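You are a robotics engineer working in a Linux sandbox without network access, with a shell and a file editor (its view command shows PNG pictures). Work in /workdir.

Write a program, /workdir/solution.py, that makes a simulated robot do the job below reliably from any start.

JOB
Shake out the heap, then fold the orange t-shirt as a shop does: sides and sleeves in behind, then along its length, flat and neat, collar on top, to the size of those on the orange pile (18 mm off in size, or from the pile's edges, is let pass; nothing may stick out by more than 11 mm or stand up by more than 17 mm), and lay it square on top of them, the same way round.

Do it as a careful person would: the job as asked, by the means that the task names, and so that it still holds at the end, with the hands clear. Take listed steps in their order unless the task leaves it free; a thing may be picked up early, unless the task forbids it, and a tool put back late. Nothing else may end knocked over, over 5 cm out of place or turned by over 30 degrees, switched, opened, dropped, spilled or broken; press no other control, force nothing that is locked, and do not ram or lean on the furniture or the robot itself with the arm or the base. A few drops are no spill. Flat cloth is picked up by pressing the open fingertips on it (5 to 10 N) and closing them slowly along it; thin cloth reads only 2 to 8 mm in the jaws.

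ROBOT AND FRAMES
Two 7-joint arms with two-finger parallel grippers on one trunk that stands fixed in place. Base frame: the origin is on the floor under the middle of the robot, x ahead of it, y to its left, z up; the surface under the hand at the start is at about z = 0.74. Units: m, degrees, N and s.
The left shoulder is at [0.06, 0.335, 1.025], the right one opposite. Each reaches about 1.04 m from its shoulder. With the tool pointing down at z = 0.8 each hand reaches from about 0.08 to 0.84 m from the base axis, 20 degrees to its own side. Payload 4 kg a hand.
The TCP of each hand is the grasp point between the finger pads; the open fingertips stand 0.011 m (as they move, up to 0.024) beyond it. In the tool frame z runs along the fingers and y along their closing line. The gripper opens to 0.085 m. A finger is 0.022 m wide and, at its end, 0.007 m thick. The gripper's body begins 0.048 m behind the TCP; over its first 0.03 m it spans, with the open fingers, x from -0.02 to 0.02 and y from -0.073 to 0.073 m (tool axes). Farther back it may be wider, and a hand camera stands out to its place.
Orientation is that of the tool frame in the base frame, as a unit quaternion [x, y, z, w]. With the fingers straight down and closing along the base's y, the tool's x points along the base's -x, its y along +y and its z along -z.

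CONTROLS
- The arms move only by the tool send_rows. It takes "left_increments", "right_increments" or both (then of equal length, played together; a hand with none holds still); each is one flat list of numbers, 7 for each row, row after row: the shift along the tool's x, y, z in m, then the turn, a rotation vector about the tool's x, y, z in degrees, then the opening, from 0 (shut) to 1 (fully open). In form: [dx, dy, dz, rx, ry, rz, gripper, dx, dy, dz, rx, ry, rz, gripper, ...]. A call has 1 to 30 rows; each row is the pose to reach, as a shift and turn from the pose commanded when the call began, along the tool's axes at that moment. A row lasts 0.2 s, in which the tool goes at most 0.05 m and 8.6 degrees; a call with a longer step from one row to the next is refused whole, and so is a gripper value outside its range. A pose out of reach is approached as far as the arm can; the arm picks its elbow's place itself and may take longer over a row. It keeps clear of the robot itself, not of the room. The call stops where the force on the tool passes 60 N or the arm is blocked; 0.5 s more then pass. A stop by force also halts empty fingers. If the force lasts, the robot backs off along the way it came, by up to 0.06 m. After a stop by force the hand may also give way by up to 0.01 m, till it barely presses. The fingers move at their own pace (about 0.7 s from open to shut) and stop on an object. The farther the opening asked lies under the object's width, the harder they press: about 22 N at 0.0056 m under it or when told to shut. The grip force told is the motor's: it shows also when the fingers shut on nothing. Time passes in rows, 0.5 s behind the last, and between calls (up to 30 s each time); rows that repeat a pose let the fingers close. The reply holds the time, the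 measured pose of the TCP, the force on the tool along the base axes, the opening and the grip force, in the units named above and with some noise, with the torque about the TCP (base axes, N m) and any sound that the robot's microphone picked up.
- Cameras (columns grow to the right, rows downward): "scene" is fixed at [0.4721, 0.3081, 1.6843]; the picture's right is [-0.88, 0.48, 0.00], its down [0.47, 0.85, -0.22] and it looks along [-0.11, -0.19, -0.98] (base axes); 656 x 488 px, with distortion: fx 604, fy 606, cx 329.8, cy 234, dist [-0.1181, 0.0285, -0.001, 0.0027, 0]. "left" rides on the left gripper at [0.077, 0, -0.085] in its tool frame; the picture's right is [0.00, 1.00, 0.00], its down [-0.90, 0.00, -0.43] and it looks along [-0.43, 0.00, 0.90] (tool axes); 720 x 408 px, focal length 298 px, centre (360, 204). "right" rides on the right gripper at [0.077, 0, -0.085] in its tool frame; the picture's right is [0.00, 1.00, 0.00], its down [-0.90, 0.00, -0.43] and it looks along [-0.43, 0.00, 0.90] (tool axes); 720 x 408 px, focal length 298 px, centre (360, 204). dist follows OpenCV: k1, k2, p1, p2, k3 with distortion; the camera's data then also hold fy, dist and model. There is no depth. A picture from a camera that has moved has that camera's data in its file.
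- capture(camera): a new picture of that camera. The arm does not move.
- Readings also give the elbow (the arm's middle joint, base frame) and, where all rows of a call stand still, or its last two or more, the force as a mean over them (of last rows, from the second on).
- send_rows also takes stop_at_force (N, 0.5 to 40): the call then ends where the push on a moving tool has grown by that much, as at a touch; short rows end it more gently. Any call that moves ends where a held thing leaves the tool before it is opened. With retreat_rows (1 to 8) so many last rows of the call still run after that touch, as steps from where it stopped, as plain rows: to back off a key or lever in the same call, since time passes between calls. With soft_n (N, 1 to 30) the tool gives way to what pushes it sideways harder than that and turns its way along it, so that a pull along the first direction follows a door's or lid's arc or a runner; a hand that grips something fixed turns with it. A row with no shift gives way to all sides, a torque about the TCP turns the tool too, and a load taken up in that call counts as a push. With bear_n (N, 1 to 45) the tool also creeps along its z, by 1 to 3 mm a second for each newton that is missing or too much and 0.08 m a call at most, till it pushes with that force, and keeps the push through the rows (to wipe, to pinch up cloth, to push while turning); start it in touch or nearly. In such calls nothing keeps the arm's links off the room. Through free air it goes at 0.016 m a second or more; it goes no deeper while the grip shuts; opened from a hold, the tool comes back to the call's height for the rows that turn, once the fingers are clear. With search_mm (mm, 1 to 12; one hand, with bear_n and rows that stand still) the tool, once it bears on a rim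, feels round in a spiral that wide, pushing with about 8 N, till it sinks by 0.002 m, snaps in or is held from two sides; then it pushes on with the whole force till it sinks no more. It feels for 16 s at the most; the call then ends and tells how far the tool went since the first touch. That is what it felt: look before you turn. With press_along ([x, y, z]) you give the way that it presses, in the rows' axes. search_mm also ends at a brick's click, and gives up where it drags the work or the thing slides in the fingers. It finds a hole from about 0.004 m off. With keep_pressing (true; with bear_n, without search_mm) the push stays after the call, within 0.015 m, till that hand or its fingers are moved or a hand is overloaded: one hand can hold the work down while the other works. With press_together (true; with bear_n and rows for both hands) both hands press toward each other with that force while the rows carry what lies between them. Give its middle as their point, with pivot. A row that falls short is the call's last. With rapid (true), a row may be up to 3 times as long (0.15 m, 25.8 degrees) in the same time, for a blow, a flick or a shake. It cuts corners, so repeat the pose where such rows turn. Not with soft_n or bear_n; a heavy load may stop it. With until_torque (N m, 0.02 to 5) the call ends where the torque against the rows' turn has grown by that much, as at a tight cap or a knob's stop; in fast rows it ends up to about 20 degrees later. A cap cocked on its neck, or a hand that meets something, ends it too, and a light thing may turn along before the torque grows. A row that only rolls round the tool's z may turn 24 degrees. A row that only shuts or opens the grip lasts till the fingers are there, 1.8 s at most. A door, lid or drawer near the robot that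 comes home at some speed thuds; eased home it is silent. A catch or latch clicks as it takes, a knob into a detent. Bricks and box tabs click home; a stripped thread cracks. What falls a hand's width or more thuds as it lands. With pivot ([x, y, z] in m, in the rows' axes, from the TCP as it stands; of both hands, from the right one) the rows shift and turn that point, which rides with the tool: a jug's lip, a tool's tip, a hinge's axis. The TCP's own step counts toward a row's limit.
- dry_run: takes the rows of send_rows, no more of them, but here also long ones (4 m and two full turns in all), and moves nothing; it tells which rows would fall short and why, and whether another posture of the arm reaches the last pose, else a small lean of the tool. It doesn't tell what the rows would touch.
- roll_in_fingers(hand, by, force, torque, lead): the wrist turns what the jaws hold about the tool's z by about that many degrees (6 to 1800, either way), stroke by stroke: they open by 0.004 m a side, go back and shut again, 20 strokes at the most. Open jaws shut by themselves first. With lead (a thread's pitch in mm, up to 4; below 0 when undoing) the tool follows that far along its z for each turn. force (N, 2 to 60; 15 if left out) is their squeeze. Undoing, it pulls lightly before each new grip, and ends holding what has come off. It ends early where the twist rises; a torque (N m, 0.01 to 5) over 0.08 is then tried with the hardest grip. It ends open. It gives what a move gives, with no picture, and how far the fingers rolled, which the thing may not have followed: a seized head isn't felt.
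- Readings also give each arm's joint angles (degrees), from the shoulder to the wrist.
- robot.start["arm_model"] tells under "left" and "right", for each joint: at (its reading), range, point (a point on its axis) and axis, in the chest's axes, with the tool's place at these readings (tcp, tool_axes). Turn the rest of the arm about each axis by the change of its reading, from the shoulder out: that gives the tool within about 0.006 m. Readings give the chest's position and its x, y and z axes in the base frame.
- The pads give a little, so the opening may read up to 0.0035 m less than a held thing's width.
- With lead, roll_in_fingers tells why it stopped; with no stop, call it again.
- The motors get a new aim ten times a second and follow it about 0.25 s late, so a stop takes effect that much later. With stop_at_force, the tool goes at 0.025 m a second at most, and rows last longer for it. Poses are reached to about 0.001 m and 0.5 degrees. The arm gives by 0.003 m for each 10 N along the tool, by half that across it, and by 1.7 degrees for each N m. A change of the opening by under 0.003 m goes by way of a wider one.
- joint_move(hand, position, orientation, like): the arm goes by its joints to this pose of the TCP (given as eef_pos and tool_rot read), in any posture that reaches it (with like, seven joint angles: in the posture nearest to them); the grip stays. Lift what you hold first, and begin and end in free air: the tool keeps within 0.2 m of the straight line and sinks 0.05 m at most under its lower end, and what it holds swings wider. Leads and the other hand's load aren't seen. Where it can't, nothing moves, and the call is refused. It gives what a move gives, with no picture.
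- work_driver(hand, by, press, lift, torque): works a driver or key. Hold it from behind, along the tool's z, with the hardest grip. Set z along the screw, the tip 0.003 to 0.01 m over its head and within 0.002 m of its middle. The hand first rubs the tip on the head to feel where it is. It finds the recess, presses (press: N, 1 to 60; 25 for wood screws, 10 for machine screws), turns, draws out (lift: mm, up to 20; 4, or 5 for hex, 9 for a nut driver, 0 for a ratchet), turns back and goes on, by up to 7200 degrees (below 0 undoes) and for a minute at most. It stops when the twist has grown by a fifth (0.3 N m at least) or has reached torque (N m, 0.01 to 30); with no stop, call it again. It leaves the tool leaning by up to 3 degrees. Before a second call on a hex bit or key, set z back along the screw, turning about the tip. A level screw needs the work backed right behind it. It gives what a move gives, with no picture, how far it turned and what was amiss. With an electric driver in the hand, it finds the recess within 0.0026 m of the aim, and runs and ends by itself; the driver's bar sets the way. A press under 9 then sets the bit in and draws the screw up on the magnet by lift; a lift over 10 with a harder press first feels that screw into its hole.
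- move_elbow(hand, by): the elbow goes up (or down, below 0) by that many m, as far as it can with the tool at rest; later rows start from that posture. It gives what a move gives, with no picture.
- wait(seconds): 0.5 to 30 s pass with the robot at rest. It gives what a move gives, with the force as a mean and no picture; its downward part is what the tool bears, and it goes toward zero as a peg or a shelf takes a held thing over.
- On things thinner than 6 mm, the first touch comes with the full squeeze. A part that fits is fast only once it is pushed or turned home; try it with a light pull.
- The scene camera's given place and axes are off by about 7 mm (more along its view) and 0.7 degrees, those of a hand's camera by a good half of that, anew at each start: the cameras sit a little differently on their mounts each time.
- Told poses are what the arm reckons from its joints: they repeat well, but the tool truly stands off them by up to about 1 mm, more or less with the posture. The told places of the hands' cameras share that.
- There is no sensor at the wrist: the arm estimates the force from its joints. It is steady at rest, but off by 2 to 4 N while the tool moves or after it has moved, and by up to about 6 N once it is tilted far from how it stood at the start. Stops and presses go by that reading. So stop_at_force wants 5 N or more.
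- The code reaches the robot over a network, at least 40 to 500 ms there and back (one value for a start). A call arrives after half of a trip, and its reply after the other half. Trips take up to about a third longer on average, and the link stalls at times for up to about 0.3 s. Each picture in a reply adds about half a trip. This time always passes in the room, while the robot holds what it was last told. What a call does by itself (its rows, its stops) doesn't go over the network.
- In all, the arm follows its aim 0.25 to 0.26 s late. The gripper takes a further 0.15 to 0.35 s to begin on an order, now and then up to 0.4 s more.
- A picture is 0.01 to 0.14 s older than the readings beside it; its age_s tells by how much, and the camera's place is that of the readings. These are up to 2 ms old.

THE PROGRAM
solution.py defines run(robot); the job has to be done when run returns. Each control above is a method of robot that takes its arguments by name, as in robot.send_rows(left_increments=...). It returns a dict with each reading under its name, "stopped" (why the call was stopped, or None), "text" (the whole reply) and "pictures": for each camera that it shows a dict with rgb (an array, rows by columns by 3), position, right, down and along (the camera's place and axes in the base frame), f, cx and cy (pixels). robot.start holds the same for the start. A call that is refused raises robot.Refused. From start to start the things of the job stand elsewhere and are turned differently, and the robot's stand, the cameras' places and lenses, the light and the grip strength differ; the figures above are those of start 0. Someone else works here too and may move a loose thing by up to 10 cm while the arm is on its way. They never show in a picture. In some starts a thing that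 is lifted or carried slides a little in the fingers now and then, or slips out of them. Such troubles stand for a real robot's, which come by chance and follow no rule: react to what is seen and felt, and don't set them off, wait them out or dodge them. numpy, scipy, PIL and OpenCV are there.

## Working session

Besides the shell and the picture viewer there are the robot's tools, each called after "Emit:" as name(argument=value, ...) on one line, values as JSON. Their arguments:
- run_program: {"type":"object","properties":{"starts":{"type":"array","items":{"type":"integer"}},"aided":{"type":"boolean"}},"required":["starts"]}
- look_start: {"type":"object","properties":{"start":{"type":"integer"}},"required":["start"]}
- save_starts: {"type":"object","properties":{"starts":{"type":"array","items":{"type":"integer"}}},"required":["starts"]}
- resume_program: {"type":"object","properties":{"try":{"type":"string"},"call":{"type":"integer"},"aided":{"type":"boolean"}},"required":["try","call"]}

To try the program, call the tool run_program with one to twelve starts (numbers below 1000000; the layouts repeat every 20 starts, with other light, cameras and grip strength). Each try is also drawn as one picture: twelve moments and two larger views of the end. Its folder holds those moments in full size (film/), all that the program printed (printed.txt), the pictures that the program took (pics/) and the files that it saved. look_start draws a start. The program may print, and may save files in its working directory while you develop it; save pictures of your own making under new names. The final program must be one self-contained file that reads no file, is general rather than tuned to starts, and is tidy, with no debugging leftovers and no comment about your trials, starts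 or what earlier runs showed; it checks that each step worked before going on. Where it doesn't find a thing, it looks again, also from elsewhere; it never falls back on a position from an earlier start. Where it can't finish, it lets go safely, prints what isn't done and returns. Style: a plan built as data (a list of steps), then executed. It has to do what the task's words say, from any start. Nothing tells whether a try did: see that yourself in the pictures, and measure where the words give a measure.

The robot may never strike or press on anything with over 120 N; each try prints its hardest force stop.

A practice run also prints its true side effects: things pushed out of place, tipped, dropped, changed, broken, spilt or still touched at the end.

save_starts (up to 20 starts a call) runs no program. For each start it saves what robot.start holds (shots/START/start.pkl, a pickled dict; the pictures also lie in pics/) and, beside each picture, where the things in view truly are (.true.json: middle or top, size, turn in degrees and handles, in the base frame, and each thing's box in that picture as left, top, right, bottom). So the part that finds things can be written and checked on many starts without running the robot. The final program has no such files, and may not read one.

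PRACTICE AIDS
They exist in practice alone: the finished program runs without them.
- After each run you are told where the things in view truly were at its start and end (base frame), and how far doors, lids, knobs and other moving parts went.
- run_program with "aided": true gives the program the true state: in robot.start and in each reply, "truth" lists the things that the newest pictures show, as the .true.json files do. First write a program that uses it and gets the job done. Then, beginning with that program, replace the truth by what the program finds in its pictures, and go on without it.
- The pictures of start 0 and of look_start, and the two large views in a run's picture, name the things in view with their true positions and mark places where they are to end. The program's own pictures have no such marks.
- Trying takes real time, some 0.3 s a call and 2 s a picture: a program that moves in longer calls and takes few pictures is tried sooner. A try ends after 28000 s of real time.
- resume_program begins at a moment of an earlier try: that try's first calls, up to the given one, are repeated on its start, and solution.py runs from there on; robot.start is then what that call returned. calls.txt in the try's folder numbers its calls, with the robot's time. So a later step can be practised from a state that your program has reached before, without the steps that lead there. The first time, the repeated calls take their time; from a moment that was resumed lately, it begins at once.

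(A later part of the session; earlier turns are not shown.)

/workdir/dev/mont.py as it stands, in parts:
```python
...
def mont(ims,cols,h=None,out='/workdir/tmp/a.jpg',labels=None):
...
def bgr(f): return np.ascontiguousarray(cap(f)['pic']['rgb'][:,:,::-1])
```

```bash
cd /workdir; for s in 0 1 5 13 18 19; do echo "== $s"; cut -c1-330 runs/009_start$s/log.txt | tail -30; ls runs/009_start$s; done
```

```text
== 0
[pinched] real 130 t 24.9 L [0.5, 0.62, 0.79] F[-0.2, -0.8, 0.1] w5.2 R [0.595, 0.17, 0.744] F[-1.8, -1.6, 7.6] w4.9 
  q   [-25.3, 44.2, 13.7, 88.1, -12.5, 49.2, -46.4] [0.3241, 0.4609, 1.325] [43.9, 70.0, 15.6, 39.1, -24.5, 66.7, 59.7] [0.349, -0.059, 1.1671]
[up] real 150 t 27.7 L [0.6, 0.595, 1.17] F[0.2, -0.4, -0.5] w5.2 R [0.6, 0.125, 1.17] F[-0.4, -0.4, 0.8] w4.3 
  q   [-19.8, 32.4, 17.3, 37.7, -11.0, 97.0, -59.3] [0.272, 0.4119, 1.3791] [47.6, 35.1, 21.2, 40.3, -15.9, 76.8, 56.1] [0.229, -0.1541, 1.368]
   truth [[0.581, 0.219, 0.825], [0.59, 0.549, 0.848], [0.603, 0.59, 1.159], [0.597, 0.115, 1.179]] neck [0.535, 0.354, 1.063] open 0.19 top 1.19
[laid] real 196 t 34.8 L [0.34, 0.595, 0.752] F[1.0, -1.1, 1.0] w5.2 R [0.34, 0.125, 0.752] F[-0.5, 0.6, 1.5] w4.3 
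  q   [-38.8, 36.0, 6.8, 118.7, -9.8, 25.4, -36.6] [0.2501, 0.4901, 1.365] [68.9, 49.0, 18.3, 88.0, -19.3, 46.0, 46.8] [0.1799, -0.0348, 1.2988]
   truth [[0.674, 0.22, 0.744], [0.642, 0.562, 0.742], [0.35, 0.59, 0.746], [0.338, 0.117, 0.762]] neck [0.303, 0.374, 0.742] open 0.71 top 0.786
[survey] real 209 t 38.8 L [0.47, 0.49, 1.16] F[0.2, -1.7, 0.7] w85.1 R [0.42, -0.07, 0.95] F[1.3, 0.5, -0.5] w84.8 
  q   [-9.2, 15.3, 9.6, 64.8, 5.1, 97.3, -70.9] [0.169, 0.3531, 1.4301] [52.6, 23.4, 24.7, 93.7, -10.7, 65.4, 64.8] [0.1679, -0.199, 1.4101]
[pinched] real 230 t 45.2 L [0.632, 0.547, 0.745] F[-1.6, -1.0, 6.2] w2.9 R [0.662, 0.235, 0.749] F[-1.5, -0.4, 7.5] w2.0 
  q   [-17.9, 56.7, 5.8, 68.3, -5.6, 54.8, -65.7] [0.3931, 0.443, 1.255] [42.2, 72.1, 16.4, 39.3, -38.3, 50.3, 49.5] [0.3612, -0.0649, 1.152]
[up] real 252 t 49.4 L [0.6, 0.502, 1.31] F[-1.6, 1.0, -1.0] w2.9 R [0.6, 0.197, 1.31] F[0.3, -0.2, -0.2] w1.6 
  q   [-14.2, 19.2, 8.8, 37.8, -5.3, 93.4, -69.8] [0.194, 0.37, 1.4221] [56.1, 29.8, 30.8, 40.4, -24.4, 61.5, 35.4] [0.183, -0.158, 1.388]
   truth [[0.605, 0.196, 1.298], [0.597, 0.516, 1.315], [0.652, 0.551, 0.933], [0.646, 0.172, 0.904]] neck [0.615, 0.389, 0.829] open 0.13 top 1.322
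[laid] real 299 t 58.6 L [0.29, 0.502, 0.752] F[0.7, -1.6, 0.4] w2.9 R [0.29, 0.197, 0.752] F[1.7, 0.7, 1.7] w1.6 
  q   [-33.9, 32.0, 4.4, 131.9, -6.6, 20.7, -45.9] [0.2431, 0.4589, 1.3811] [80.5, 54.4, 27.3, 78.5, -27.5, 53.8, 23.4] [0.1231, 0.008, 1.2681]
   truth [[0.296, 0.187, 0.751], [0.279, 0.514, 0.753], [0.653, 0.601, 0.747], [0.668, 0.145, 0.741]] neck [0.755, 0.382, 0.742] open 0.93 top 0.77
[survey] real 311 t 62.9 L [0.47, 0.49, 1.16] F[0.0, -0.3, 0.8] w84.8 R [0.42, -0.07, 0.95] F[-1.1, 1.6, -0.5] w84.8 
  q   [-13.8, 16.1, 3.0, 63.8, 6.9, 97.9, -72.1] [0.1719, 0.363, 1.429] [55.8, 23.8, 29.9, 94.1, -13.2, 65.8, 67.5] [0.162, -0.191, 1.4079]
[pinched] real 335 t 69.8 L [0.719, 0.506, 0.745] F[-1.5, -0.7, 6.6] w2.3 R [0.733, 0.258, 0.75] F[-1.1, -1.0, 7.4] w2.3 
  q   [-14.2, 67.2, 2.6, 43.7, -2.6, 69.0, -74.0] [0.4352, 0.4302, 1.1879] [42.3, 75.5, 19.8, 38.4, -48.3, 36.1, 43.4] [0.3651, -0.059, 1.128]
[up] real 352 t 73.2 L [0.6, 0.475, 1.29] F[0.3, 0.7, -0.5] w2.3 R [0.6, 0.225, 1.29] F[-0.3, -0.4, -1.0] w2.0 
  q   [-13.8, 21.3, 4.5, 36.5, -3.3, 96.8, -73.2] [0.207, 0.372, 1.4171] [59.2, 33.9, 38.0, 37.8, -31.2, 62.5, 20.6] [0.1879, -0.1291, 1.3719]
   truth [[0.515, 0.247, 0.845], [0.537, 0.482, 0.848], [0.637, 0.529, 1.164], [0.661, 0.208, 1.166]] neck [0.635, 0.355, 1.28] open 0.15 top 1.294
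[laid] real 393 t 82.2 L [0.32, 0.475, 0.752] F[0.4, -1.2, 2.5] w2.3 R [0.32, 0.225, 0.752] F[1.0, 1.5, 4.1] w2.0 
  q   [-28.9, 31.6, 1.2, 132.1, -2.3, 18.5, -57.6] [0.2501, 0.441, 1.383] [80.3, 59.7, 33.5, 68.3, -32.7, 61.3, 10.3] [0.128, 0.029, 1.2339]
   truth [[0.691, 0.233, 0.742], [0.699, 0.443, 0.742], [0.412, 0.574, 0.749], [0.422, 0.229, 0.75]] neck [0.267, 0.35, 0.745] open 0.86 top 0.769
[survey] real 407 t 86.4 L [0.47, 0.49, 1.16] F[-1.1, -0.1, 0.4] w85.1 R [0.42, -0.07, 0.95] F[-0.1, 2.0, -0.1] w85.1 
  q   [-16.0, 16.5, 0.2, 63.2, 7.5, 98.3, -72.5] [0.1728, 0.3678, 1.428] [58.4, 24.6, 33.3, 93.4, -14.3, 66.9, 68.4] [0.159, -0.181, 1.406]
calls.txt
cap_001_right_.pkl
cap_002_scene_.pkl
cap_003_left_a.pkl
cap_004_scene_.pkl
cap_005_left_b.pkl
cap_006_scene_.pkl
cap_007_left_c.pkl
film
film.png
log.txt
pics
printed.txt
solution.py
== 1
[pinched] real 137 t 24.8 L [0.5, 0.62, 0.79] F[1.4, 1.6, 0.2] w5.2 R [0.543, 0.215, 0.745] F[-1.3, -1.0, 6.1] w6.0 
  q   [-26.0, 44.3, 12.8, 88.3, -11.7, 48.9, -46.9] [0.323, 0.4641, 1.325] [50.7, 69.7, 17.0, 39.5, -23.5, 67.1, 52.8] [0.3149, -0.028, 1.1689]
[up] real 163 t 27.9 L [0.6, 0.595, 1.17] F[0.7, -1.9, -1.7] w5.2 R [0.6, 0.125, 1.17] F[-2.2, 4.6, 0.7] w5.2 
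  q   [-20.5, 33.0, 16.1, 36.9, -10.8, 97.4, -59.4] [0.274, 0.416, 1.3769] [47.1, 35.8, 20.6, 38.5, -16.0, 78.0, 56.6] [0.233, -0.152, 1.3651]
   truth [[0.604, 0.14, 1.167], [0.611, 0.35, 0.973], [0.6, 0.597, 1.165], [0.603, 0.125, 1.163]] neck [0.56, 0.384, 1.071] open 0.21 top 1.189
[laid] real 214 t 34.7 L [0.29, 0.595, 0.752] F[1.2, -2.9, 3.1] w5.2 R [0.29, 0.125, 0.752] F[-0.3, 3.1, 1.3] w4.8 
  q   [-43.2, 34.0, 8.5, 124.9, -12.9, 22.3, -27.7] [0.2279, 0.4951, 1.3729] [74.4, 46.7, 18.8, 93.0, -19.7, 43.7, 43.6] [0.1481, -0.0347, 1.3119]
   truth [[0.282, 0.165, 0.746], [0.488, 0.359, 0.747], [0.275, 0.632, 0.759], [0.272, 0.153, 0.748]] neck [0.32, 0.404, 0.742] open 0.37 top 0.782
[survey] real 234 t 39.6 L [0.47, 0.49, 1.16] F[1.3, 0.8, 0.7] w85.2 R [0.42, -0.07, 0.95] F[0.4, 0.0, -0.8] w85.2 
  q   [-8.2, 16.4, 11.6, 63.8, 4.3, 98.0, -70.0] [0.1781, 0.3529, 1.4279] [53.4, 23.7, 26.0, 92.9, -11.0, 66.4, 65.5] [0.1669, -0.1961, 1.4092]
[pinched] real 304 t 49.6 L [0.466, 0.357, 0.744] F[-1.3, 1.1, 7.1] w4.0 R [0.288, 0.183, 0.747] F[-0.6, -0.4, 6.4] w8.0 
  q   [-1.2, 38.7, 3.9, 113.3, -4.8, 28.9, -81.6] [0.3229, 0.3411, 1.3531] [78.3, 52.4, 22.8, 81.8, -23.9, 50.5, 22.1] [0.134, -0.0029, 1.2799]
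[up] real 344 t 53.4 L [0.6, 0.502, 1.31] F[-0.7, -3.5, 0.9] w3.6 R [0.6, 0.197, 1.31] F[-4.5, 5.1, -0.7] w7.6 
  q   [-12.5, 18.2, 12.8, 39.4, -7.9, 92.7, -69.0] [0.1879, 0.3639, 1.4239] [55.9, 30.8, 29.6, 37.7, -23.1, 63.3, 33.8] [0.1868, -0.1531, 1.3847]
   truth [[0.592, 0.186, 1.299], [0.605, 0.505, 1.302], [0.587, 0.437, 0.951], [0.597, 0.177, 1.284]] neck [0.624, 0.23, 1.104] open 0.12 top 1.338
[laid] real 402 t 61.4 L [0.24, 0.502, 0.752] F[1.0, -3.0, 3.2] w3.6 R [0.24, 0.197, 0.752] F[2.0, 4.0, 5.7] w7.2 
  q   [-38.3, 33.3, 8.2, 131.8, -10.6, 26.6, -34.5] [0.2381, 0.4781, 1.3759] [85.4, 52.1, 25.5, 82.0, -25.1, 51.5, 17.2] [0.0931, 0.0019, 1.2809]
   truth [[0.237, 0.206, 0.764], [0.285, 0.492, 0.752], [0.59, 0.431, 0.753], [0.227, 0.191, 0.752]] neck [0.438, 0.212, 0.742] open 0.52 top 0.8
[survey] real 439 t 67.6 L [0.47, 0.49, 1.16] F[1.5, 0.9, 0.9] w85.2 R [0.42, -0.07, 0.95] F[-0.7, -0.9, 1.6] w85.2 
  q   [-10.7, 15.6, 8.7, 64.5, 4.7, 97.5, -70.5] [0.1711, 0.3571, 1.43] [55.5, 23.4, 27.6, 93.6, -11.2, 66.1, 64.6] [0.1612, -0.1932, 1.41]
[pinched] real 485 t 78.4 L [0.43, 0.341, 0.745] F[1.5, 2.5, 6.4] w3.2 R [0.385, 0.094, 0.742] F[-1.8, 1.0, 5.8] w0.0 
  q   [-1.3, 35.8, 0.9, 121.6, -1.7, 22.2, -86.5] [0.3061, 0.341, 1.3661] [69.0, 51.5, 28.6, 87.9, -29.7, 48.6, 25.6] [0.1851, -0.0231, 1.284]
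[up] real 501 t 81.9 L [0.6, 0.475, 1.29] F[2.6, 1.2, -1.4] w3.2 R [0.6, 0.225, 1.29] F[-4.0, 1.3, 1.8] w0.0 
  q   [-12.0, 21.4, 9.0, 36.2, -6.0, 97.3, -72.3] [0.2098, 0.3671, 1.4159] [58.4, 33.5, 35.5, 37.7, -28.9, 62.1, 19.4] [0.189, -0.1328, 1.3738]
   truth [[0.601, 0.495, 0.882], [0.58, 0.529, 0.971], [0.674, 0.52, 1.133], [0.579, 0.455, 0.972]] neck [0.662, 0.447, 1.175] open 0.11 top 1.295
[laid] real 535 t 90.7 L [0.27, 0.475, 0.752] F[2.6, 3.9, 1.8] w2.8 R [0.27, 0.225, 0.752] F[0.4, -1.7, 0.5] w0.0 
  q   [-31.4, 32.7, 4.6, 131.4, -5.1, 26.4, -49.5] [0.252, 0.454, 1.3781] [84.2, 57.2, 30.5, 73.2, -30.2, 57.9, 5.7] [0.102, 0.0229, 1.2502]
   truth [[0.636, 0.462, 0.742], [0.515, 0.529, 0.746], [0.43, 0.539, 0.779], [0.529, 0.453, 0.745]] neck [0.396, 0.462, 0.786] open 0.28 top 0.798
[survey] real 545 t 95.0 L [0.47, 0.49, 1.16] F[0.4, 1.6, -2.3] w85.2 R [0.42, -0.07, 0.95] F[-0.1, -0.9, -0.5] w85.2 
  q   [-12.3, 16.4, 5.6, 63.2, 6.0, 98.3, -71.5] [0.176, 0.361, 1.4281] [56.9, 23.8, 30.7, 93.8, -13.1, 66.1, 67.2] [0.1599, -0.1879, 1.408]
calls.txt
cap_001_right_.pkl
cap_002_scene_.pkl
cap_003_left_a.pkl
cap_004_scene_.pkl
cap_005_left_b.pkl
cap_006_scene_.pkl
cap_007_left_c.pkl
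film
film.png
log.txt
pics
printed.txt
solution.py
== 5
   truth [[0.371, 0.326, 0.743], [0.456, 0.344, 0.76], [0.459, 0.221, 0.741], [0.39, 0.399, 0.741]] neck [0.537, 0.274, 0.742] open 0.17 top 0.872
[pinched] real 29 t 9.3 L [0.461, 0.222, 0.744] F[0.9, 0.8, 6.3] w6.1 R [0.42, -0.07, 0.95] F[-0.5, 0.2, -0.1] w85.1 
  q   [-143.1, -44.0, -143.1, 112.0, -42.6, 38.0, -62.7] [0.286, 0.1399, 1.325] [50.4, 22.7, 20.7, 93.3, -8.4, 65.7, 62.4] [0.1689, -0.2071, 1.4121]
[up] real 55 t 13.0 L [0.62, 0.2, 1.3] F[1.3, 0.9, 0.9] w5.1 R [0.42, -0.07, 0.95] F[-1.1, 0.1, -0.3] w85.1 
  q   [-148.8, -24.3, -127.6, 37.5, -32.5, 96.4, -88.6] [0.204, 0.224, 1.406] [50.3, 22.6, 20.7, 93.3, -8.4, 65.7, 62.4] [0.1689, -0.2071, 1.4121]
[BAD] real 101 t 20.0 L [0.501, 0.596, 0.808] F[-0.4, 1.2, 0.0] w5.1 R [0.42, -0.07, 0.95] F[-0.1, -1.3, 0.1] w85.1 
  q   [-175.3, -75.5, -86.4, 88.4, -76.2, 94.1, -5.2] [0.467, 0.2849, 1.124] [50.3, 22.7, 20.7, 93.3, -8.4, 65.6, 62.4] [0.1689, -0.2071, 1.4121]
left hand out of reach, approached as far as the arm can: row 17 (row 17: joint 1 at its end (1 is at the shoulder); short by 0.033 m and 1.0 degrees)
Traceback (most recent call last):
  File "solution.py", line 139, in run
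    try: main(Bot(robot))
         ~~~~^^^^^^^^^^^^
  File "solution.py", line 156, in main
    b.go({"left": dict(p=A(0.56, 0.14, 1.24))}, {"left": dict(p=A(0.50, 0.62 + dy, 0.79))}); b.log("laid")
    ~~~~^^^^^^^^^^^^^^^^^^^^^^^^^^^^^^^^^^^^^^^^^^^^^^^^^^^^^^^^^^^^^^^^^^^^^^^^^^^^^^^^^^^
  File "solution.py", line 105, in go
    return s.play(s.track(legs, step, turn), **kw)
           ~~~~~~^^^^^^^^^^^^^^^^^^^^^^^^^^^^^^^^^
  File "solution.py", line 71, in play
    s.log("BAD"); say(*[l for l in s.last["text"].split("\n") if "row" in l or "leant" in l]); raise RuntimeError("move fell short")
                                                                                               ^^^^^^^^^^^^^^^^^^^^^^^^^^^^^^^^^^^^^
RuntimeError: move fell short

calls.txt
film
film.png
log.txt
pics
printed.txt
solution.py
== 13
[pinched] real 175 t 32.0 L [0.5, 0.62, 0.79] F[1.2, -0.4, -0.8] w5.1 R [0.502, 0.203, 0.744] F[1.3, 2.1, 6.3] w6.1 
  q   [-23.0, 44.7, 17.7, 88.4, -16.1, 49.7, -43.5] [0.3321, 0.4521, 1.3221] [55.7, 69.1, 18.6, 40.5, -18.4, 71.9, 46.8] [0.287, -0.008, 1.1732]
[up] real 201 t 35.5 L [0.6, 0.595, 1.17] F[-0.1, -3.7, -0.2] w5.1 R [0.6, 0.125, 1.17] F[-1.1, 3.9, -0.6] w5.1 
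  q   [-18.4, 33.1, 21.5, 37.4, -13.8, 97.5, -58.1] [0.278, 0.4091, 1.376] [47.1, 35.4, 19.4, 39.3, -14.6, 77.3, 55.8] [0.231, -0.1541, 1.366]
   truth [[0.625, 0.232, 0.852], [0.616, 0.551, 0.861], [0.592, 0.591, 1.16], [0.596, 0.126, 1.172]] neck [0.579, 0.386, 1.062] open 0.15 top 1.186
[laid] real 255 t 43.4 L [0.34, 0.595, 0.752] F[2.6, -3.1, 4.0] w5.1 R [0.34, 0.125, 0.752] F[0.6, 2.8, 2.2] w5.1 
  q   [-33.4, 36.5, 14.0, 118.6, -17.7, 27.1, -29.3] [0.2669, 0.473, 1.362] [69.0, 48.9, 18.0, 87.9, -18.5, 46.5, 46.3] [0.179, -0.0349, 1.3]
   truth [[0.649, 0.222, 0.745], [0.635, 0.55, 0.747], [0.321, 0.599, 0.77], [0.324, 0.142, 0.757]] neck [0.417, 0.394, 0.743] open 0.69 top 0.78
[survey] real 286 t 49.9 L [0.47, 0.49, 1.16] F[1.4, 0.3, -0.9] w85.1 R [0.42, -0.07, 0.95] F[-0.8, 0.8, 3.9] w85.1 
  q   [-2.1, 16.2, 20.5, 64.2, 2.0, 97.7, -68.3] [0.1798, 0.3402, 1.4281] [53.1, 23.5, 24.6, 93.0, -10.1, 66.2, 63.9] [0.1669, -0.1979, 1.4101]
[pinched] real 337 t 60.9 L [0.623, 0.536, 0.744] F[-1.0, 0.4, 7.1] w3.8 R [0.634, 0.239, 0.747] F[-2.1, 0.5, 7.5] w3.8 
  q   [-12.9, 56.0, 14.5, 71.2, -14.4, 54.7, -60.7] [0.4001, 0.414, 1.259] [45.2, 71.9, 18.3, 38.4, -34.9, 54.2, 44.7] [0.3461, -0.0498, 1.1541]
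[up] real 358 t 64.7 L [0.6, 0.502, 1.31] F[0.3, -1.7, -0.2] w3.5 R [0.6, 0.197, 1.31] F[0.0, 0.2, 1.4] w3.5 
  q   [-9.1, 18.7, 19.0, 39.1, -10.5, 93.2, -67.7] [0.194, 0.3568, 1.4229] [55.1, 30.0, 29.1, 38.7, -23.3, 62.8, 34.5] [0.187, -0.1589, 1.3882]
   truth [[0.602, 0.192, 1.299], [0.594, 0.514, 1.317], [0.639, 0.541, 0.938], [0.648, 0.163, 0.951]] neck [0.617, 0.367, 0.851] open 0.11 top 1.329
[laid] real 403 t 74.4 L [0.29, 0.502, 0.752] F[2.3, -1.0, 0.9] w3.5 R [0.29, 0.197, 0.752] F[-0.2, 2.7, 1.8] w3.5 
  q   [-29.0, 32.2, 11.1, 132.4, -16.5, 20.8, -35.5] [0.2539, 0.444, 1.38] [80.3, 54.0, 26.5, 78.3, -26.6, 53.8, 22.2] [0.1239, 0.0061, 1.27]
   truth [[0.284, 0.198, 0.758], [0.273, 0.511, 0.752], [0.635, 0.602, 0.747], [0.621, 0.132, 0.748]] neck [0.729, 0.359, 0.742] open 0.93 top 0.772
[survey] real 418 t 80.7 L [0.47, 0.49, 1.16] F[0.8, -0.8, -0.4] w85.1 R [0.42, -0.07, 0.95] F[0.2, 3.1, 1.7] w85.1 
  q   [-4.0, 16.0, 18.1, 64.5, 2.6, 97.6, -68.1] [0.177, 0.3442, 1.429] [55.7, 23.6, 28.8, 93.7, -12.2, 66.0, 66.0] [0.162, -0.192, 1.4092]
[pinched] real 436 t 87.7 L [0.694, 0.483, 0.744] F[-1.4, -0.3, 7.2] w2.9 R [0.705, 0.237, 0.748] F[-1.8, 1.1, 9.0] w1.9 
  q   [-9.3, 62.4, 11.1, 55.5, -11.2, 63.0, -70.2] [0.4282, 0.3959, 1.2192] [44.0, 74.2, 23.2, 37.1, -41.7, 45.5, 35.2] [0.3562, -0.0521, 1.137]
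[up] real 454 t 92.0 L [0.6, 0.475, 1.29] F[-0.6, -0.7, -0.3] w2.9 R [0.6, 0.225, 1.29] F[0.0, 0.9, 0.8] w1.9 
  q   [-8.6, 20.6, 14.9, 37.9, -8.3, 96.4, -71.3] [0.2069, 0.3582, 1.4181] [59.8, 32.8, 36.6, 39.9, -29.0, 60.5, 20.0] [0.1821, -0.1339, 1.377]
   truth [[0.538, 0.256, 0.841], [0.595, 0.514, 0.864], [0.54, 0.5, 1.179], [0.631, 0.16, 1.153]] neck [0.629, 0.352, 1.275] open 0.14 top 1.296
[laid] real 489 t 100.8 L [0.32, 0.475, 0.752] F[2.4, -1.7, 0.5] w2.9 R [0.32, 0.225, 0.752] F[0.1, 1.5, 3.8] w1.9 
  q   [-23.7, 31.7, 7.9, 132.6, -13.6, 18.3, -46.5] [0.2611, 0.4241, 1.3821] [79.9, 59.3, 32.4, 68.5, -31.4, 60.4, 9.3] [0.1301, 0.027, 1.236]
   truth [[0.712, 0.252, 0.746], [0.718, 0.505, 0.747], [0.415, 0.565, 0.759], [0.434, 0.191, 0.763]] neck [0.31, 0.348, 0.748] open 0.81 top 0.773
[survey] real 503 t 106.3 L [0.47, 0.49, 1.16] F[1.1, -1.3, -0.8] w85.1 R [0.42, -0.07, 0.95] F[0.9, -1.2, 1.7] w85.1 
  q   [-6.3, 15.9, 14.2, 64.4, 3.6, 97.4, -69.6] [0.1751, 0.348, 1.4291] [58.1, 24.3, 32.1, 93.9, -13.6, 66.1, 66.9] [0.158, -0.1841, 1.4071]
calls.txt
cap_001_right_.pkl
cap_002_scene_.pkl
cap_003_left_a.pkl
cap_004_scene_.pkl
cap_005_left_b.pkl
cap_006_scene_.pkl
cap_007_left_c.pkl
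film
film.png
log.txt
pics
printed.txt
solution.py
== 18
[pinched] real 139 t 24.5 L [0.5, 0.62, 0.79] F[0.6, -1.4, 1.4] w4.4 R [0.496, 0.186, 0.746] F[1.8, 0.0, 6.8] w3.3 
  q   [-40.7, 44.8, -12.4, 87.6, 12.0, 49.0, -66.0] [0.28, 0.5271, 1.3241] [55.5, 65.6, 16.4, 48.1, -16.1, 67.2, 47.5] [0.2821, -0.017, 1.197]
[up] real 160 t 27.3 L [0.6, 0.595, 1.17] F[-0.6, -1.0, -0.7] w4.4 R [0.6, 0.125, 1.17] F[0.2, 0.6, -3.4] w3.3 
  q   [-30.4, 33.8, -12.6, 35.6, 8.4, 97.7, -67.1] [0.2581, 0.4529, 1.3751] [46.1, 35.3, 16.8, 40.0, -13.0, 76.6, 55.3] [0.2339, -0.1582, 1.3669]
   truth [[0.623, 0.243, 0.841], [0.622, 0.566, 0.86], [0.597, 0.598, 1.156], [0.602, 0.13, 1.158]] neck [0.593, 0.388, 1.06] open 0.16 top 1.186
[laid] real 204 t 34.4 L [0.29, 0.595, 0.752] F[-0.2, -1.5, 3.4] w4.0 R [0.29, 0.125, 0.752] F[-1.0, 0.3, -0.3] w2.9 
  q   [-56.1, 34.3, -9.3, 124.4, 14.4, 22.4, -55.3] [0.1868, 0.529, 1.373] [72.1, 46.7, 14.7, 93.2, -16.3, 42.9, 40.3] [0.1601, -0.039, 1.3121]
   truth [[0.616, 0.233, 0.743], [0.584, 0.553, 0.752], [0.276, 0.603, 0.767], [0.287, 0.134, 0.743]] neck [0.378, 0.39, 0.742] open 0.7 top 0.778
[survey] real 221 t 39.0 L [0.47, 0.49, 1.16] F[-1.1, 1.2, 0.8] w85.1 R [0.42, -0.07, 0.95] F[-1.7, 0.0, -0.6] w84.7 
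  q   [-30.9, 17.9, -23.9, 62.6, 15.2, 99.7, -79.4] [0.166, 0.4001, 1.4259] [50.8, 23.3, 21.9, 93.6, -9.6, 65.5, 63.8] [0.1709, -0.2029, 1.4101]
[pinched] real 270 t 49.0 L [0.573, 0.537, 0.745] F[-2.0, -1.8, 8.2] w4.4 R [0.599, 0.249, 0.748] F[-2.4, 0.4, 7.5] w4.0 
  q   [-32.0, 52.4, -18.1, 82.2, 19.5, 48.6, -82.6] [0.3388, 0.5109, 1.2831] [47.9, 70.8, 16.4, 39.1, -29.1, 56.1, 38.6] [0.331, -0.038, 1.162]
[up] real 291 t 52.4 L [0.6, 0.502, 1.31] F[1.0, -1.4, -0.2] w4.0 R [0.6, 0.197, 1.31] F[-1.4, -0.8, -3.8] w3.5 
  q   [-28.8, 21.0, -23.6, 36.7, 12.5, 93.9, -76.9] [0.187, 0.4071, 1.4178] [54.0, 30.9, 26.4, 37.3, -21.0, 63.3, 33.5] [0.1931, -0.1569, 1.3839]
   truth [[0.606, 0.2, 1.297], [0.6, 0.521, 1.31], [0.615, 0.543, 0.946], [0.623, 0.195, 0.922]] neck [0.592, 0.376, 0.852] open 0.13 top 1.322
[laid] real 333 t 60.1 L [0.24, 0.502, 0.752] F[2.0, -0.7, 6.6] w4.0 R [0.24, 0.197, 0.752] F[-0.2, 1.0, 3.1] w3.5 
  q   [-54.3, 33.7, -13.6, 131.5, 15.8, 27.1, -62.4] [0.1911, 0.522, 1.3759] [82.8, 51.8, 21.4, 82.4, -21.7, 50.4, 15.4] [0.108, -0.0009, 1.2829]
   truth [[0.235, 0.195, 0.757], [0.247, 0.513, 0.758], [0.568, 0.502, 0.769], [0.604, 0.134, 0.749]] neck [0.675, 0.382, 0.745] open 0.85 top 0.769
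[survey] real 351 t 66.0 L [0.47, 0.49, 1.16] F[1.2, 1.1, 1.0] w85.1 R [0.42, -0.07, 0.95] F[-0.6, -0.4, -0.2] w85.1 
  q   [-32.7, 18.4, -26.1, 62.6, 15.8, 99.7, -79.5] [0.1658, 0.405, 1.4248] [52.6, 23.9, 24.2, 92.9, -10.1, 66.2, 64.2] [0.1698, -0.1959, 1.4082]
[pinched] real 371 t 72.6 L [0.65, 0.509, 0.744] F[-0.4, -0.7, 5.7] w1.5 R [0.64, 0.262, 0.748] F[-1.7, -0.4, 6.9] w2.4 
  q   [-26.8, 60.0, -21.8, 65.4, 22.2, 58.6, -86.8] [0.3809, 0.4991, 1.237] [49.6, 72.7, 22.6, 37.5, -33.0, 50.6, 24.8] [0.3251, -0.0268, 1.1479]
[up] real 391 t 75.8 L [0.6, 0.475, 1.29] F[-0.7, 0.5, -0.3] w1.5 R [0.6, 0.225, 1.29] F[0.8, 0.5, -4.2] w2.4 
  q   [-28.4, 22.6, -28.9, 37.0, 15.2, 96.8, -80.5] [0.197, 0.4108, 1.4149] [57.3, 32.6, 30.7, 39.3, -24.6, 60.4, 18.3] [0.189, -0.1399, 1.3769]
   truth [[0.488, 0.223, 0.87], [0.566, 0.468, 0.841], [0.563, 0.508, 1.139], [0.544, 0.155, 1.169]] neck [0.629, 0.349, 1.285] open 0.16 top 1.3
[laid] real 435 t 84.3 L [0.27, 0.475, 0.752] F[-0.4, -1.2, 3.2] w1.1 R [0.27, 0.225, 0.752] F[2.3, 1.5, 4.0] w2.4 
  q   [-48.0, 34.6, -17.1, 131.2, 20.2, 27.0, -75.7] [0.215, 0.5101, 1.3718] [82.6, 56.2, 26.8, 73.9, -26.3, 56.0, 3.3] [0.111, 0.018, 1.2559]
   truth [[0.621, 0.145, 0.742], [0.674, 0.459, 0.742], [0.377, 0.504, 0.741], [0.337, 0.183, 0.741]] neck [0.277, 0.349, 0.744] open 0.77 top 0.786
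[survey] real 454 t 90.3 L [0.47, 0.49, 1.16] F[-1.8, -0.2, 0.0] w85.1 R [0.42, -0.07, 0.95] F[-0.6, -0.6, -0.7] w85.1 
  q   [-34.4, 18.4, -29.0, 62.9, 16.8, 99.7, -80.1] [0.1642, 0.4092, 1.4251] [53.5, 23.4, 25.0, 93.9, -10.0, 65.3, 63.7] [0.166, -0.1971, 1.41]
calls.txt
cap_001_right_.pkl
cap_002_scene_.pkl
cap_003_left_a.pkl
cap_004_scene_.pkl
cap_005_left_b.pkl
cap_006_scene_.pkl
cap_007_left_c.pkl
film
film.png
log.txt
pics
printed.txt
solution.py
== 19
  q   [-35.2, 34.6, 19.6, 125.2, -28.4, 24.3, -12.4] [0.253, 0.4739, 1.3701] [72.4, 46.8, 15.5, 92.8, -16.8, 43.2, 41.0] [0.1578, -0.0379, 1.3121]
   truth [[0.662, 0.267, 0.746], [0.58, 0.585, 0.748], [0.298, 0.597, 0.748], [0.297, 0.121, 0.753]] neck [0.392, 0.351, 0.76] open 0.71 top 0.773
[survey] real 227 t 41.1 L [0.47, 0.49, 1.16] F[0.7, -1.2, 0.3] w85.1 R [0.42, -0.07, 0.95] F[0.9, 6.4, 1.9] w85.1 
  q   [4.4, 16.4, 30.2, 64.7, -0.7, 97.5, -65.9] [0.1822, 0.327, 1.427] [51.0, 23.3, 22.2, 93.2, -9.6, 65.8, 63.8] [0.171, -0.203, 1.41]
[pinched] real 245 t 47.2 L [0.572, 0.569, 0.745] F[-0.3, -2.8, 6.7] w3.4 R [0.647, 0.285, 0.749] F[-0.6, 1.5, 9.6] w1.9 
  q   [-14.0, 52.5, 20.5, 81.1, -21.4, 49.6, -49.3] [0.384, 0.4172, 1.279] [43.9, 73.5, 12.6, 37.8, -37.6, 45.8, 48.2] [0.3551, -0.054, 1.1429]
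[up] real 269 t 50.6 L [0.6, 0.502, 1.31] F[0.8, -1.9, -2.1] w3.0 R [0.6, 0.197, 1.31] F[2.2, 3.7, 0.0] w1.9 
  q   [-5.7, 20.4, 26.6, 37.0, -14.4, 94.9, -66.6] [0.2081, 0.351, 1.4181] [55.8, 30.6, 29.6, 38.6, -22.9, 62.8, 34.1] [0.1871, -0.154, 1.385]
   truth [[0.613, 0.195, 1.294], [0.601, 0.515, 1.31], [0.584, 0.55, 0.952], [0.612, 0.18, 0.913]] neck [0.619, 0.378, 0.848] open 0.12 top 1.323
[BAD] real 297 t 55.0 L [0.768, 0.501, 1.261] F[-0.4, -3.5, 3.6] w3.0 R [0.769, 0.199, 1.251] F[0.8, 2.1, 2.0] w1.9 stopped in row 6 (left hand): the force on the tool passed its limit at 60 N (the readings are from after the stop); the commanded pose is now the measured one
  q   [-4.2, 31.7, 25.1, 36.1, -18.0, 72.4, -70.5] [0.283, 0.3521, 1.3809] [45.8, 41.7, 26.9, 39.9, -29.5, 37.7, 46.3] [0.261, -0.1319, 1.3369]
stopped in row 6 (left hand): the force on the tool passed its limit at 60 N (the readings are from after the stop); the commanded pose is now the measured one
Traceback (most recent call last):
  File "solution.py", line 139, in run
    try: main(Bot(robot))
         ~~~~^^^^^^^^^^^^
  File "solution.py", line 163, in main
    lay(b, 0.305, 0.35 + dy, 0.49, xe + 0.02, drag=0.04)
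    ~~~^^^^^^^^^^^^^^^^^^^^^^^^^^^^^^^^^^^^^^^^^^^^^^^^^
  File "solution.py", line 147, in lay
    b.go(both(x0, hang + 0.03), {"n": 2}, both(x0 + way * 0.04, hang - 0.01), both(x_end - way * 0.09, 0.06), both(x_end, 0.012)); b.log("laid")
    ~~~~^^^^^^^^^^^^^^^^^^^^^^^^^^^^^^^^^^^^^^^^^^^^^^^^^^^^^^^^^^^^^^^^^^^^^^^^^^^^^^^^^^^^^^^^^^^^^^^^^^^^^^^^^^^^^^^^^^^^^^^^^
  File "solution.py", line 105, in go
    return s.play(s.track(legs, step, turn), **kw)
           ~~~~~~^^^^^^^^^^^^^^^^^^^^^^^^^^^^^^^^^
  File "solution.py", line 71, in play
    s.log("BAD"); say(*[l for l in s.last["text"].split("\n") if "row" in l or "leant" in l]); raise RuntimeError("move fell short")
                                                                                               ^^^^^^^^^^^^^^^^^^^^^^^^^^^^^^^^^^^^^
RuntimeError: move fell short

calls.txt
cap_001_right_.pkl
cap_002_scene_.pkl
cap_003_left_a.pkl
cap_004_scene_.pkl
film
film.png
log.txt
pics
printed.txt
solution.py
```

```bash
cd /workdir; cat dev/mont.py; cat dev/mock.py; python3 -c "
import sys; sys.path.insert(0,'dev')
from mont import *
import glob
ims=[]
for s in (0,13,18):
    for f in sorted(glob.glob(f'runs/009_start{s}/cap_*left_*.pkl')): ims.append(bgr(f))
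mont(ims,3,360)
"
```

```text
import sys,glob,pickle,cv2,numpy as np
def mont(ims,cols,h=None,out='/workdir/tmp/a.jpg',labels=None):
    h=h or ims[0].shape[0]
    ims=[cv2.resize(m,(int(m.shape[1]*h/m.shape[0]),h),interpolation=cv2.INTER_AREA) for m in ims]
    w=max(m.shape[1] for m in ims)
    ims=[np.pad(m,((0,2),(0,w-m.shape[1]+2),(0,0))) for m in ims]
    for i,m in enumerate(ims):
        if labels: cv2.putText(m,str(labels[i]),(3,14),0,0.45,(255,0,0),1,cv2.LINE_AA)
    while len(ims)%cols: ims.append(np.zeros_like(ims[0]))
    cv2.imwrite(out,np.vstack([np.hstack(ims[i:i+cols]) for i in range(0,len(ims),cols)]),[cv2.IMWRITE_JPEG_QUALITY,92])
def cap(f): return pickle.load(open(f,'rb'))
def bgr(f): return np.ascontiguousarray(cap(f)['pic']['rgb'][:,:,::-1])
import pickle, numpy as np, sys
from scipy.spatial.transform import Rotation as Rot
S0=pickle.load(open('/workdir/shots/0/start.pkl','rb'))
def rodr(a,t):
    K=np.array([[0,-a[2],a[1]],[a[2],0,-a[0]],[-a[1],a[0],0]]); return np.eye(3)+np.sin(t)*K+(1-np.cos(t))*K@K
M={h:(np.array(S0['arm_model'][h]['point']),np.array([a/np.linalg.norm(a) for a in np.array(S0['arm_model'][h]['axis'])]),np.array(S0['arm_model'][h]['at']),np.array(S0['arm_model'][h]['tcp']),np.array(S0['arm_model'][h]['tool_axes']).T) for h in('left','right')}
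C=np.array([0,0,1.025])
def fk(h,q):
    P,Ax,at,tcp,T=M[h]; R=np.eye(3); t=np.zeros(3); pts=[]; axes=[]
    for i in range(7):
        pts.append(R@P[i]+t+C); axes.append(R@Ax[i]); r=rodr(Ax[i],np.radians(q[i]-at[i])); t=R@(P[i]-r@P[i])+t; R=R@r
    return R@tcp+t+C, R@T, np.array(pts), np.array(axes)
def step(h,q,p,R):
    q=np.array(q,float)
    for _ in range(30):
        a,Q,pts,ax=fk(h,q); e=np.r_[p-a,Rot.from_matrix(R@Q.T).as_rotvec()*0.3]
        n=np.linalg.norm(e)
        if n<2e-4: break
        if n>0.02: e*=0.02/n
        J=np.r_[np.cross(ax,a-pts).T,ax.T*0.3]
        q+=np.degrees(J.T@np.linalg.solve(J@J.T+1e-4*np.eye(6),e))
    return q,n
def segd(a,b,c,d):
    u=np.linspace(0,1,12)[:,None]; return np.linalg.norm((a+u*(b-a))[:,None]-(c+u*(d-c))[None],axis=2).min()
def caps(h,q):
    p,R,pts,_=fk(h,q); z=R[:,2]; x=R[:,0]
    return [('base',pts[0],pts[1],.05),('upper',pts[1],pts[3],.05),('fore',pts[3],pts[5],.045),('wrist',pts[5],p-.08*z,.045),('cam',p-.09*z+.08*x,p-.16*z+.06*x,.025),('fing',p-.08*z,p+.015*z,.02)]
class Refused(Exception): pass
class Mock:
    Refused=Refused
    def __init__(s,n=0,truth=None,q=None):
        s.start=pickle.load(open(f'/workdir/shots/{n}/start.pkl','rb')); s.q=q or {h:np.array(s.start[h+'_joint angles']) for h in('left','right')}
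        s.g={h:1.0 for h in s.q}; s.t=0; s.n=0; s.truth=truth; s.start['truth']=truth; s.warn=[]; s.quiet=False; s.start.update(s.reply())
    def reply(s):
        d={'t':s.t,'stopped':None,'text':'','pictures':{}}
        for h in s.q:
            p,R,pts,_=fk(h,s.q[h]); d.update({h+'_eef_pos':list(p),h+'_tool_rot':list(Rot.from_matrix(R).as_quat()),h+'_force':[0,0,0],h+'_gripper_width':max(0.004,0.085*s.g[h]),h+'_joint angles':s.q[h].round(1).tolist(),h+'_elbow':pts[3].round(3).tolist()})
        return d
    def capture(s,camera): return {'pictures':{camera:s.start['pictures'].get(camera) if s.start['pictures'] else None},'truth':s.truth}
    def wait(s,seconds): return s.reply()
    def send_rows(s,left_increments=None,right_increments=None,rapid=False,**kw):
        s.n+=1; rows={h:np.reshape(r,(-1,7)) for h,r in(('left',left_increments),('right',right_increments)) if r is not None}
        base={h:fk(h,s.q[h])[:2] for h in rows}; n=len(next(iter(rows.values()))); assert n<=30; w={}
        for h,r in rows.items():
            r0=np.r_[np.zeros((1,7)),r]; k=3 if rapid else 1
            assert np.linalg.norm(np.diff(r0[:,:3],axis=0),axis=1).max()<=0.05*k,'step'
            RR=Rot.from_rotvec(r0[:,3:6],degrees=True); assert np.degrees((RR[:-1].inv()*RR[1:]).magnitude()).max()<=8.6*k,'turn'
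        for i in range(n):
            for h,r in rows.items():
                p0,R0=base[h]; s.q[h],e=step(h,s.q[h],p0+R0@r[i,:3],R0@Rot.from_rotvec(r[i,3:6],degrees=True).as_matrix()); s.g[h]=r[i,6]; q=s.q[h]
                pts=fk(h,q)[2]
                for name,bad,v in(('err',e>2e-3,e),('j2',q[1]<4,q[1]),('j4',not 15<q[3]<142,q[3]),('j6',abs(q[5])>113,q[5]),('j7',abs(q[6])>168,q[6]),('j5',abs(q[4])>160,q[4]),('j3',abs(q[2])>70,q[2]),('wall',pts[3:,1].min()<-0.37,pts[3:,1].min())):
                    if bad: w[h+' '+name]=(i,round(float(v),3))
                for nm,a,b,rad in caps(h,q)[2:5]:
                    if min(a[2],b[2])-rad<0.745: w[h+' table '+nm]=(i,round(min(a[2],b[2])-rad,3))
            cl,cr=caps('left',s.q['left']),caps('right',s.q['right'])
            d=min((segd(a[1],a[2],b[1],b[2])-a[3]-b[3],a[0],b[0]) for a in cl for b in cr)
            if d[0]<0.03 and d[0]<w.get('arms',(0,1))[1]: w['arms']=(i,round(d[0],3),d[1],d[2])
        s.t+=0.2*n+0.7
        if w:
            s.warn.append(w)
            if not s.quiet:
                import traceback; fr=[f for f in traceback.extract_stack() if f.filename=='sol']
                print('call',s.n,[f'{f.name}:{f.lineno}' for f in fr[:3]],w)
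        return s.reply()
def load(path='/workdir/solution.py'):
    g={}; exec(compile(open(path).read(),'sol','exec'),g); return g
```

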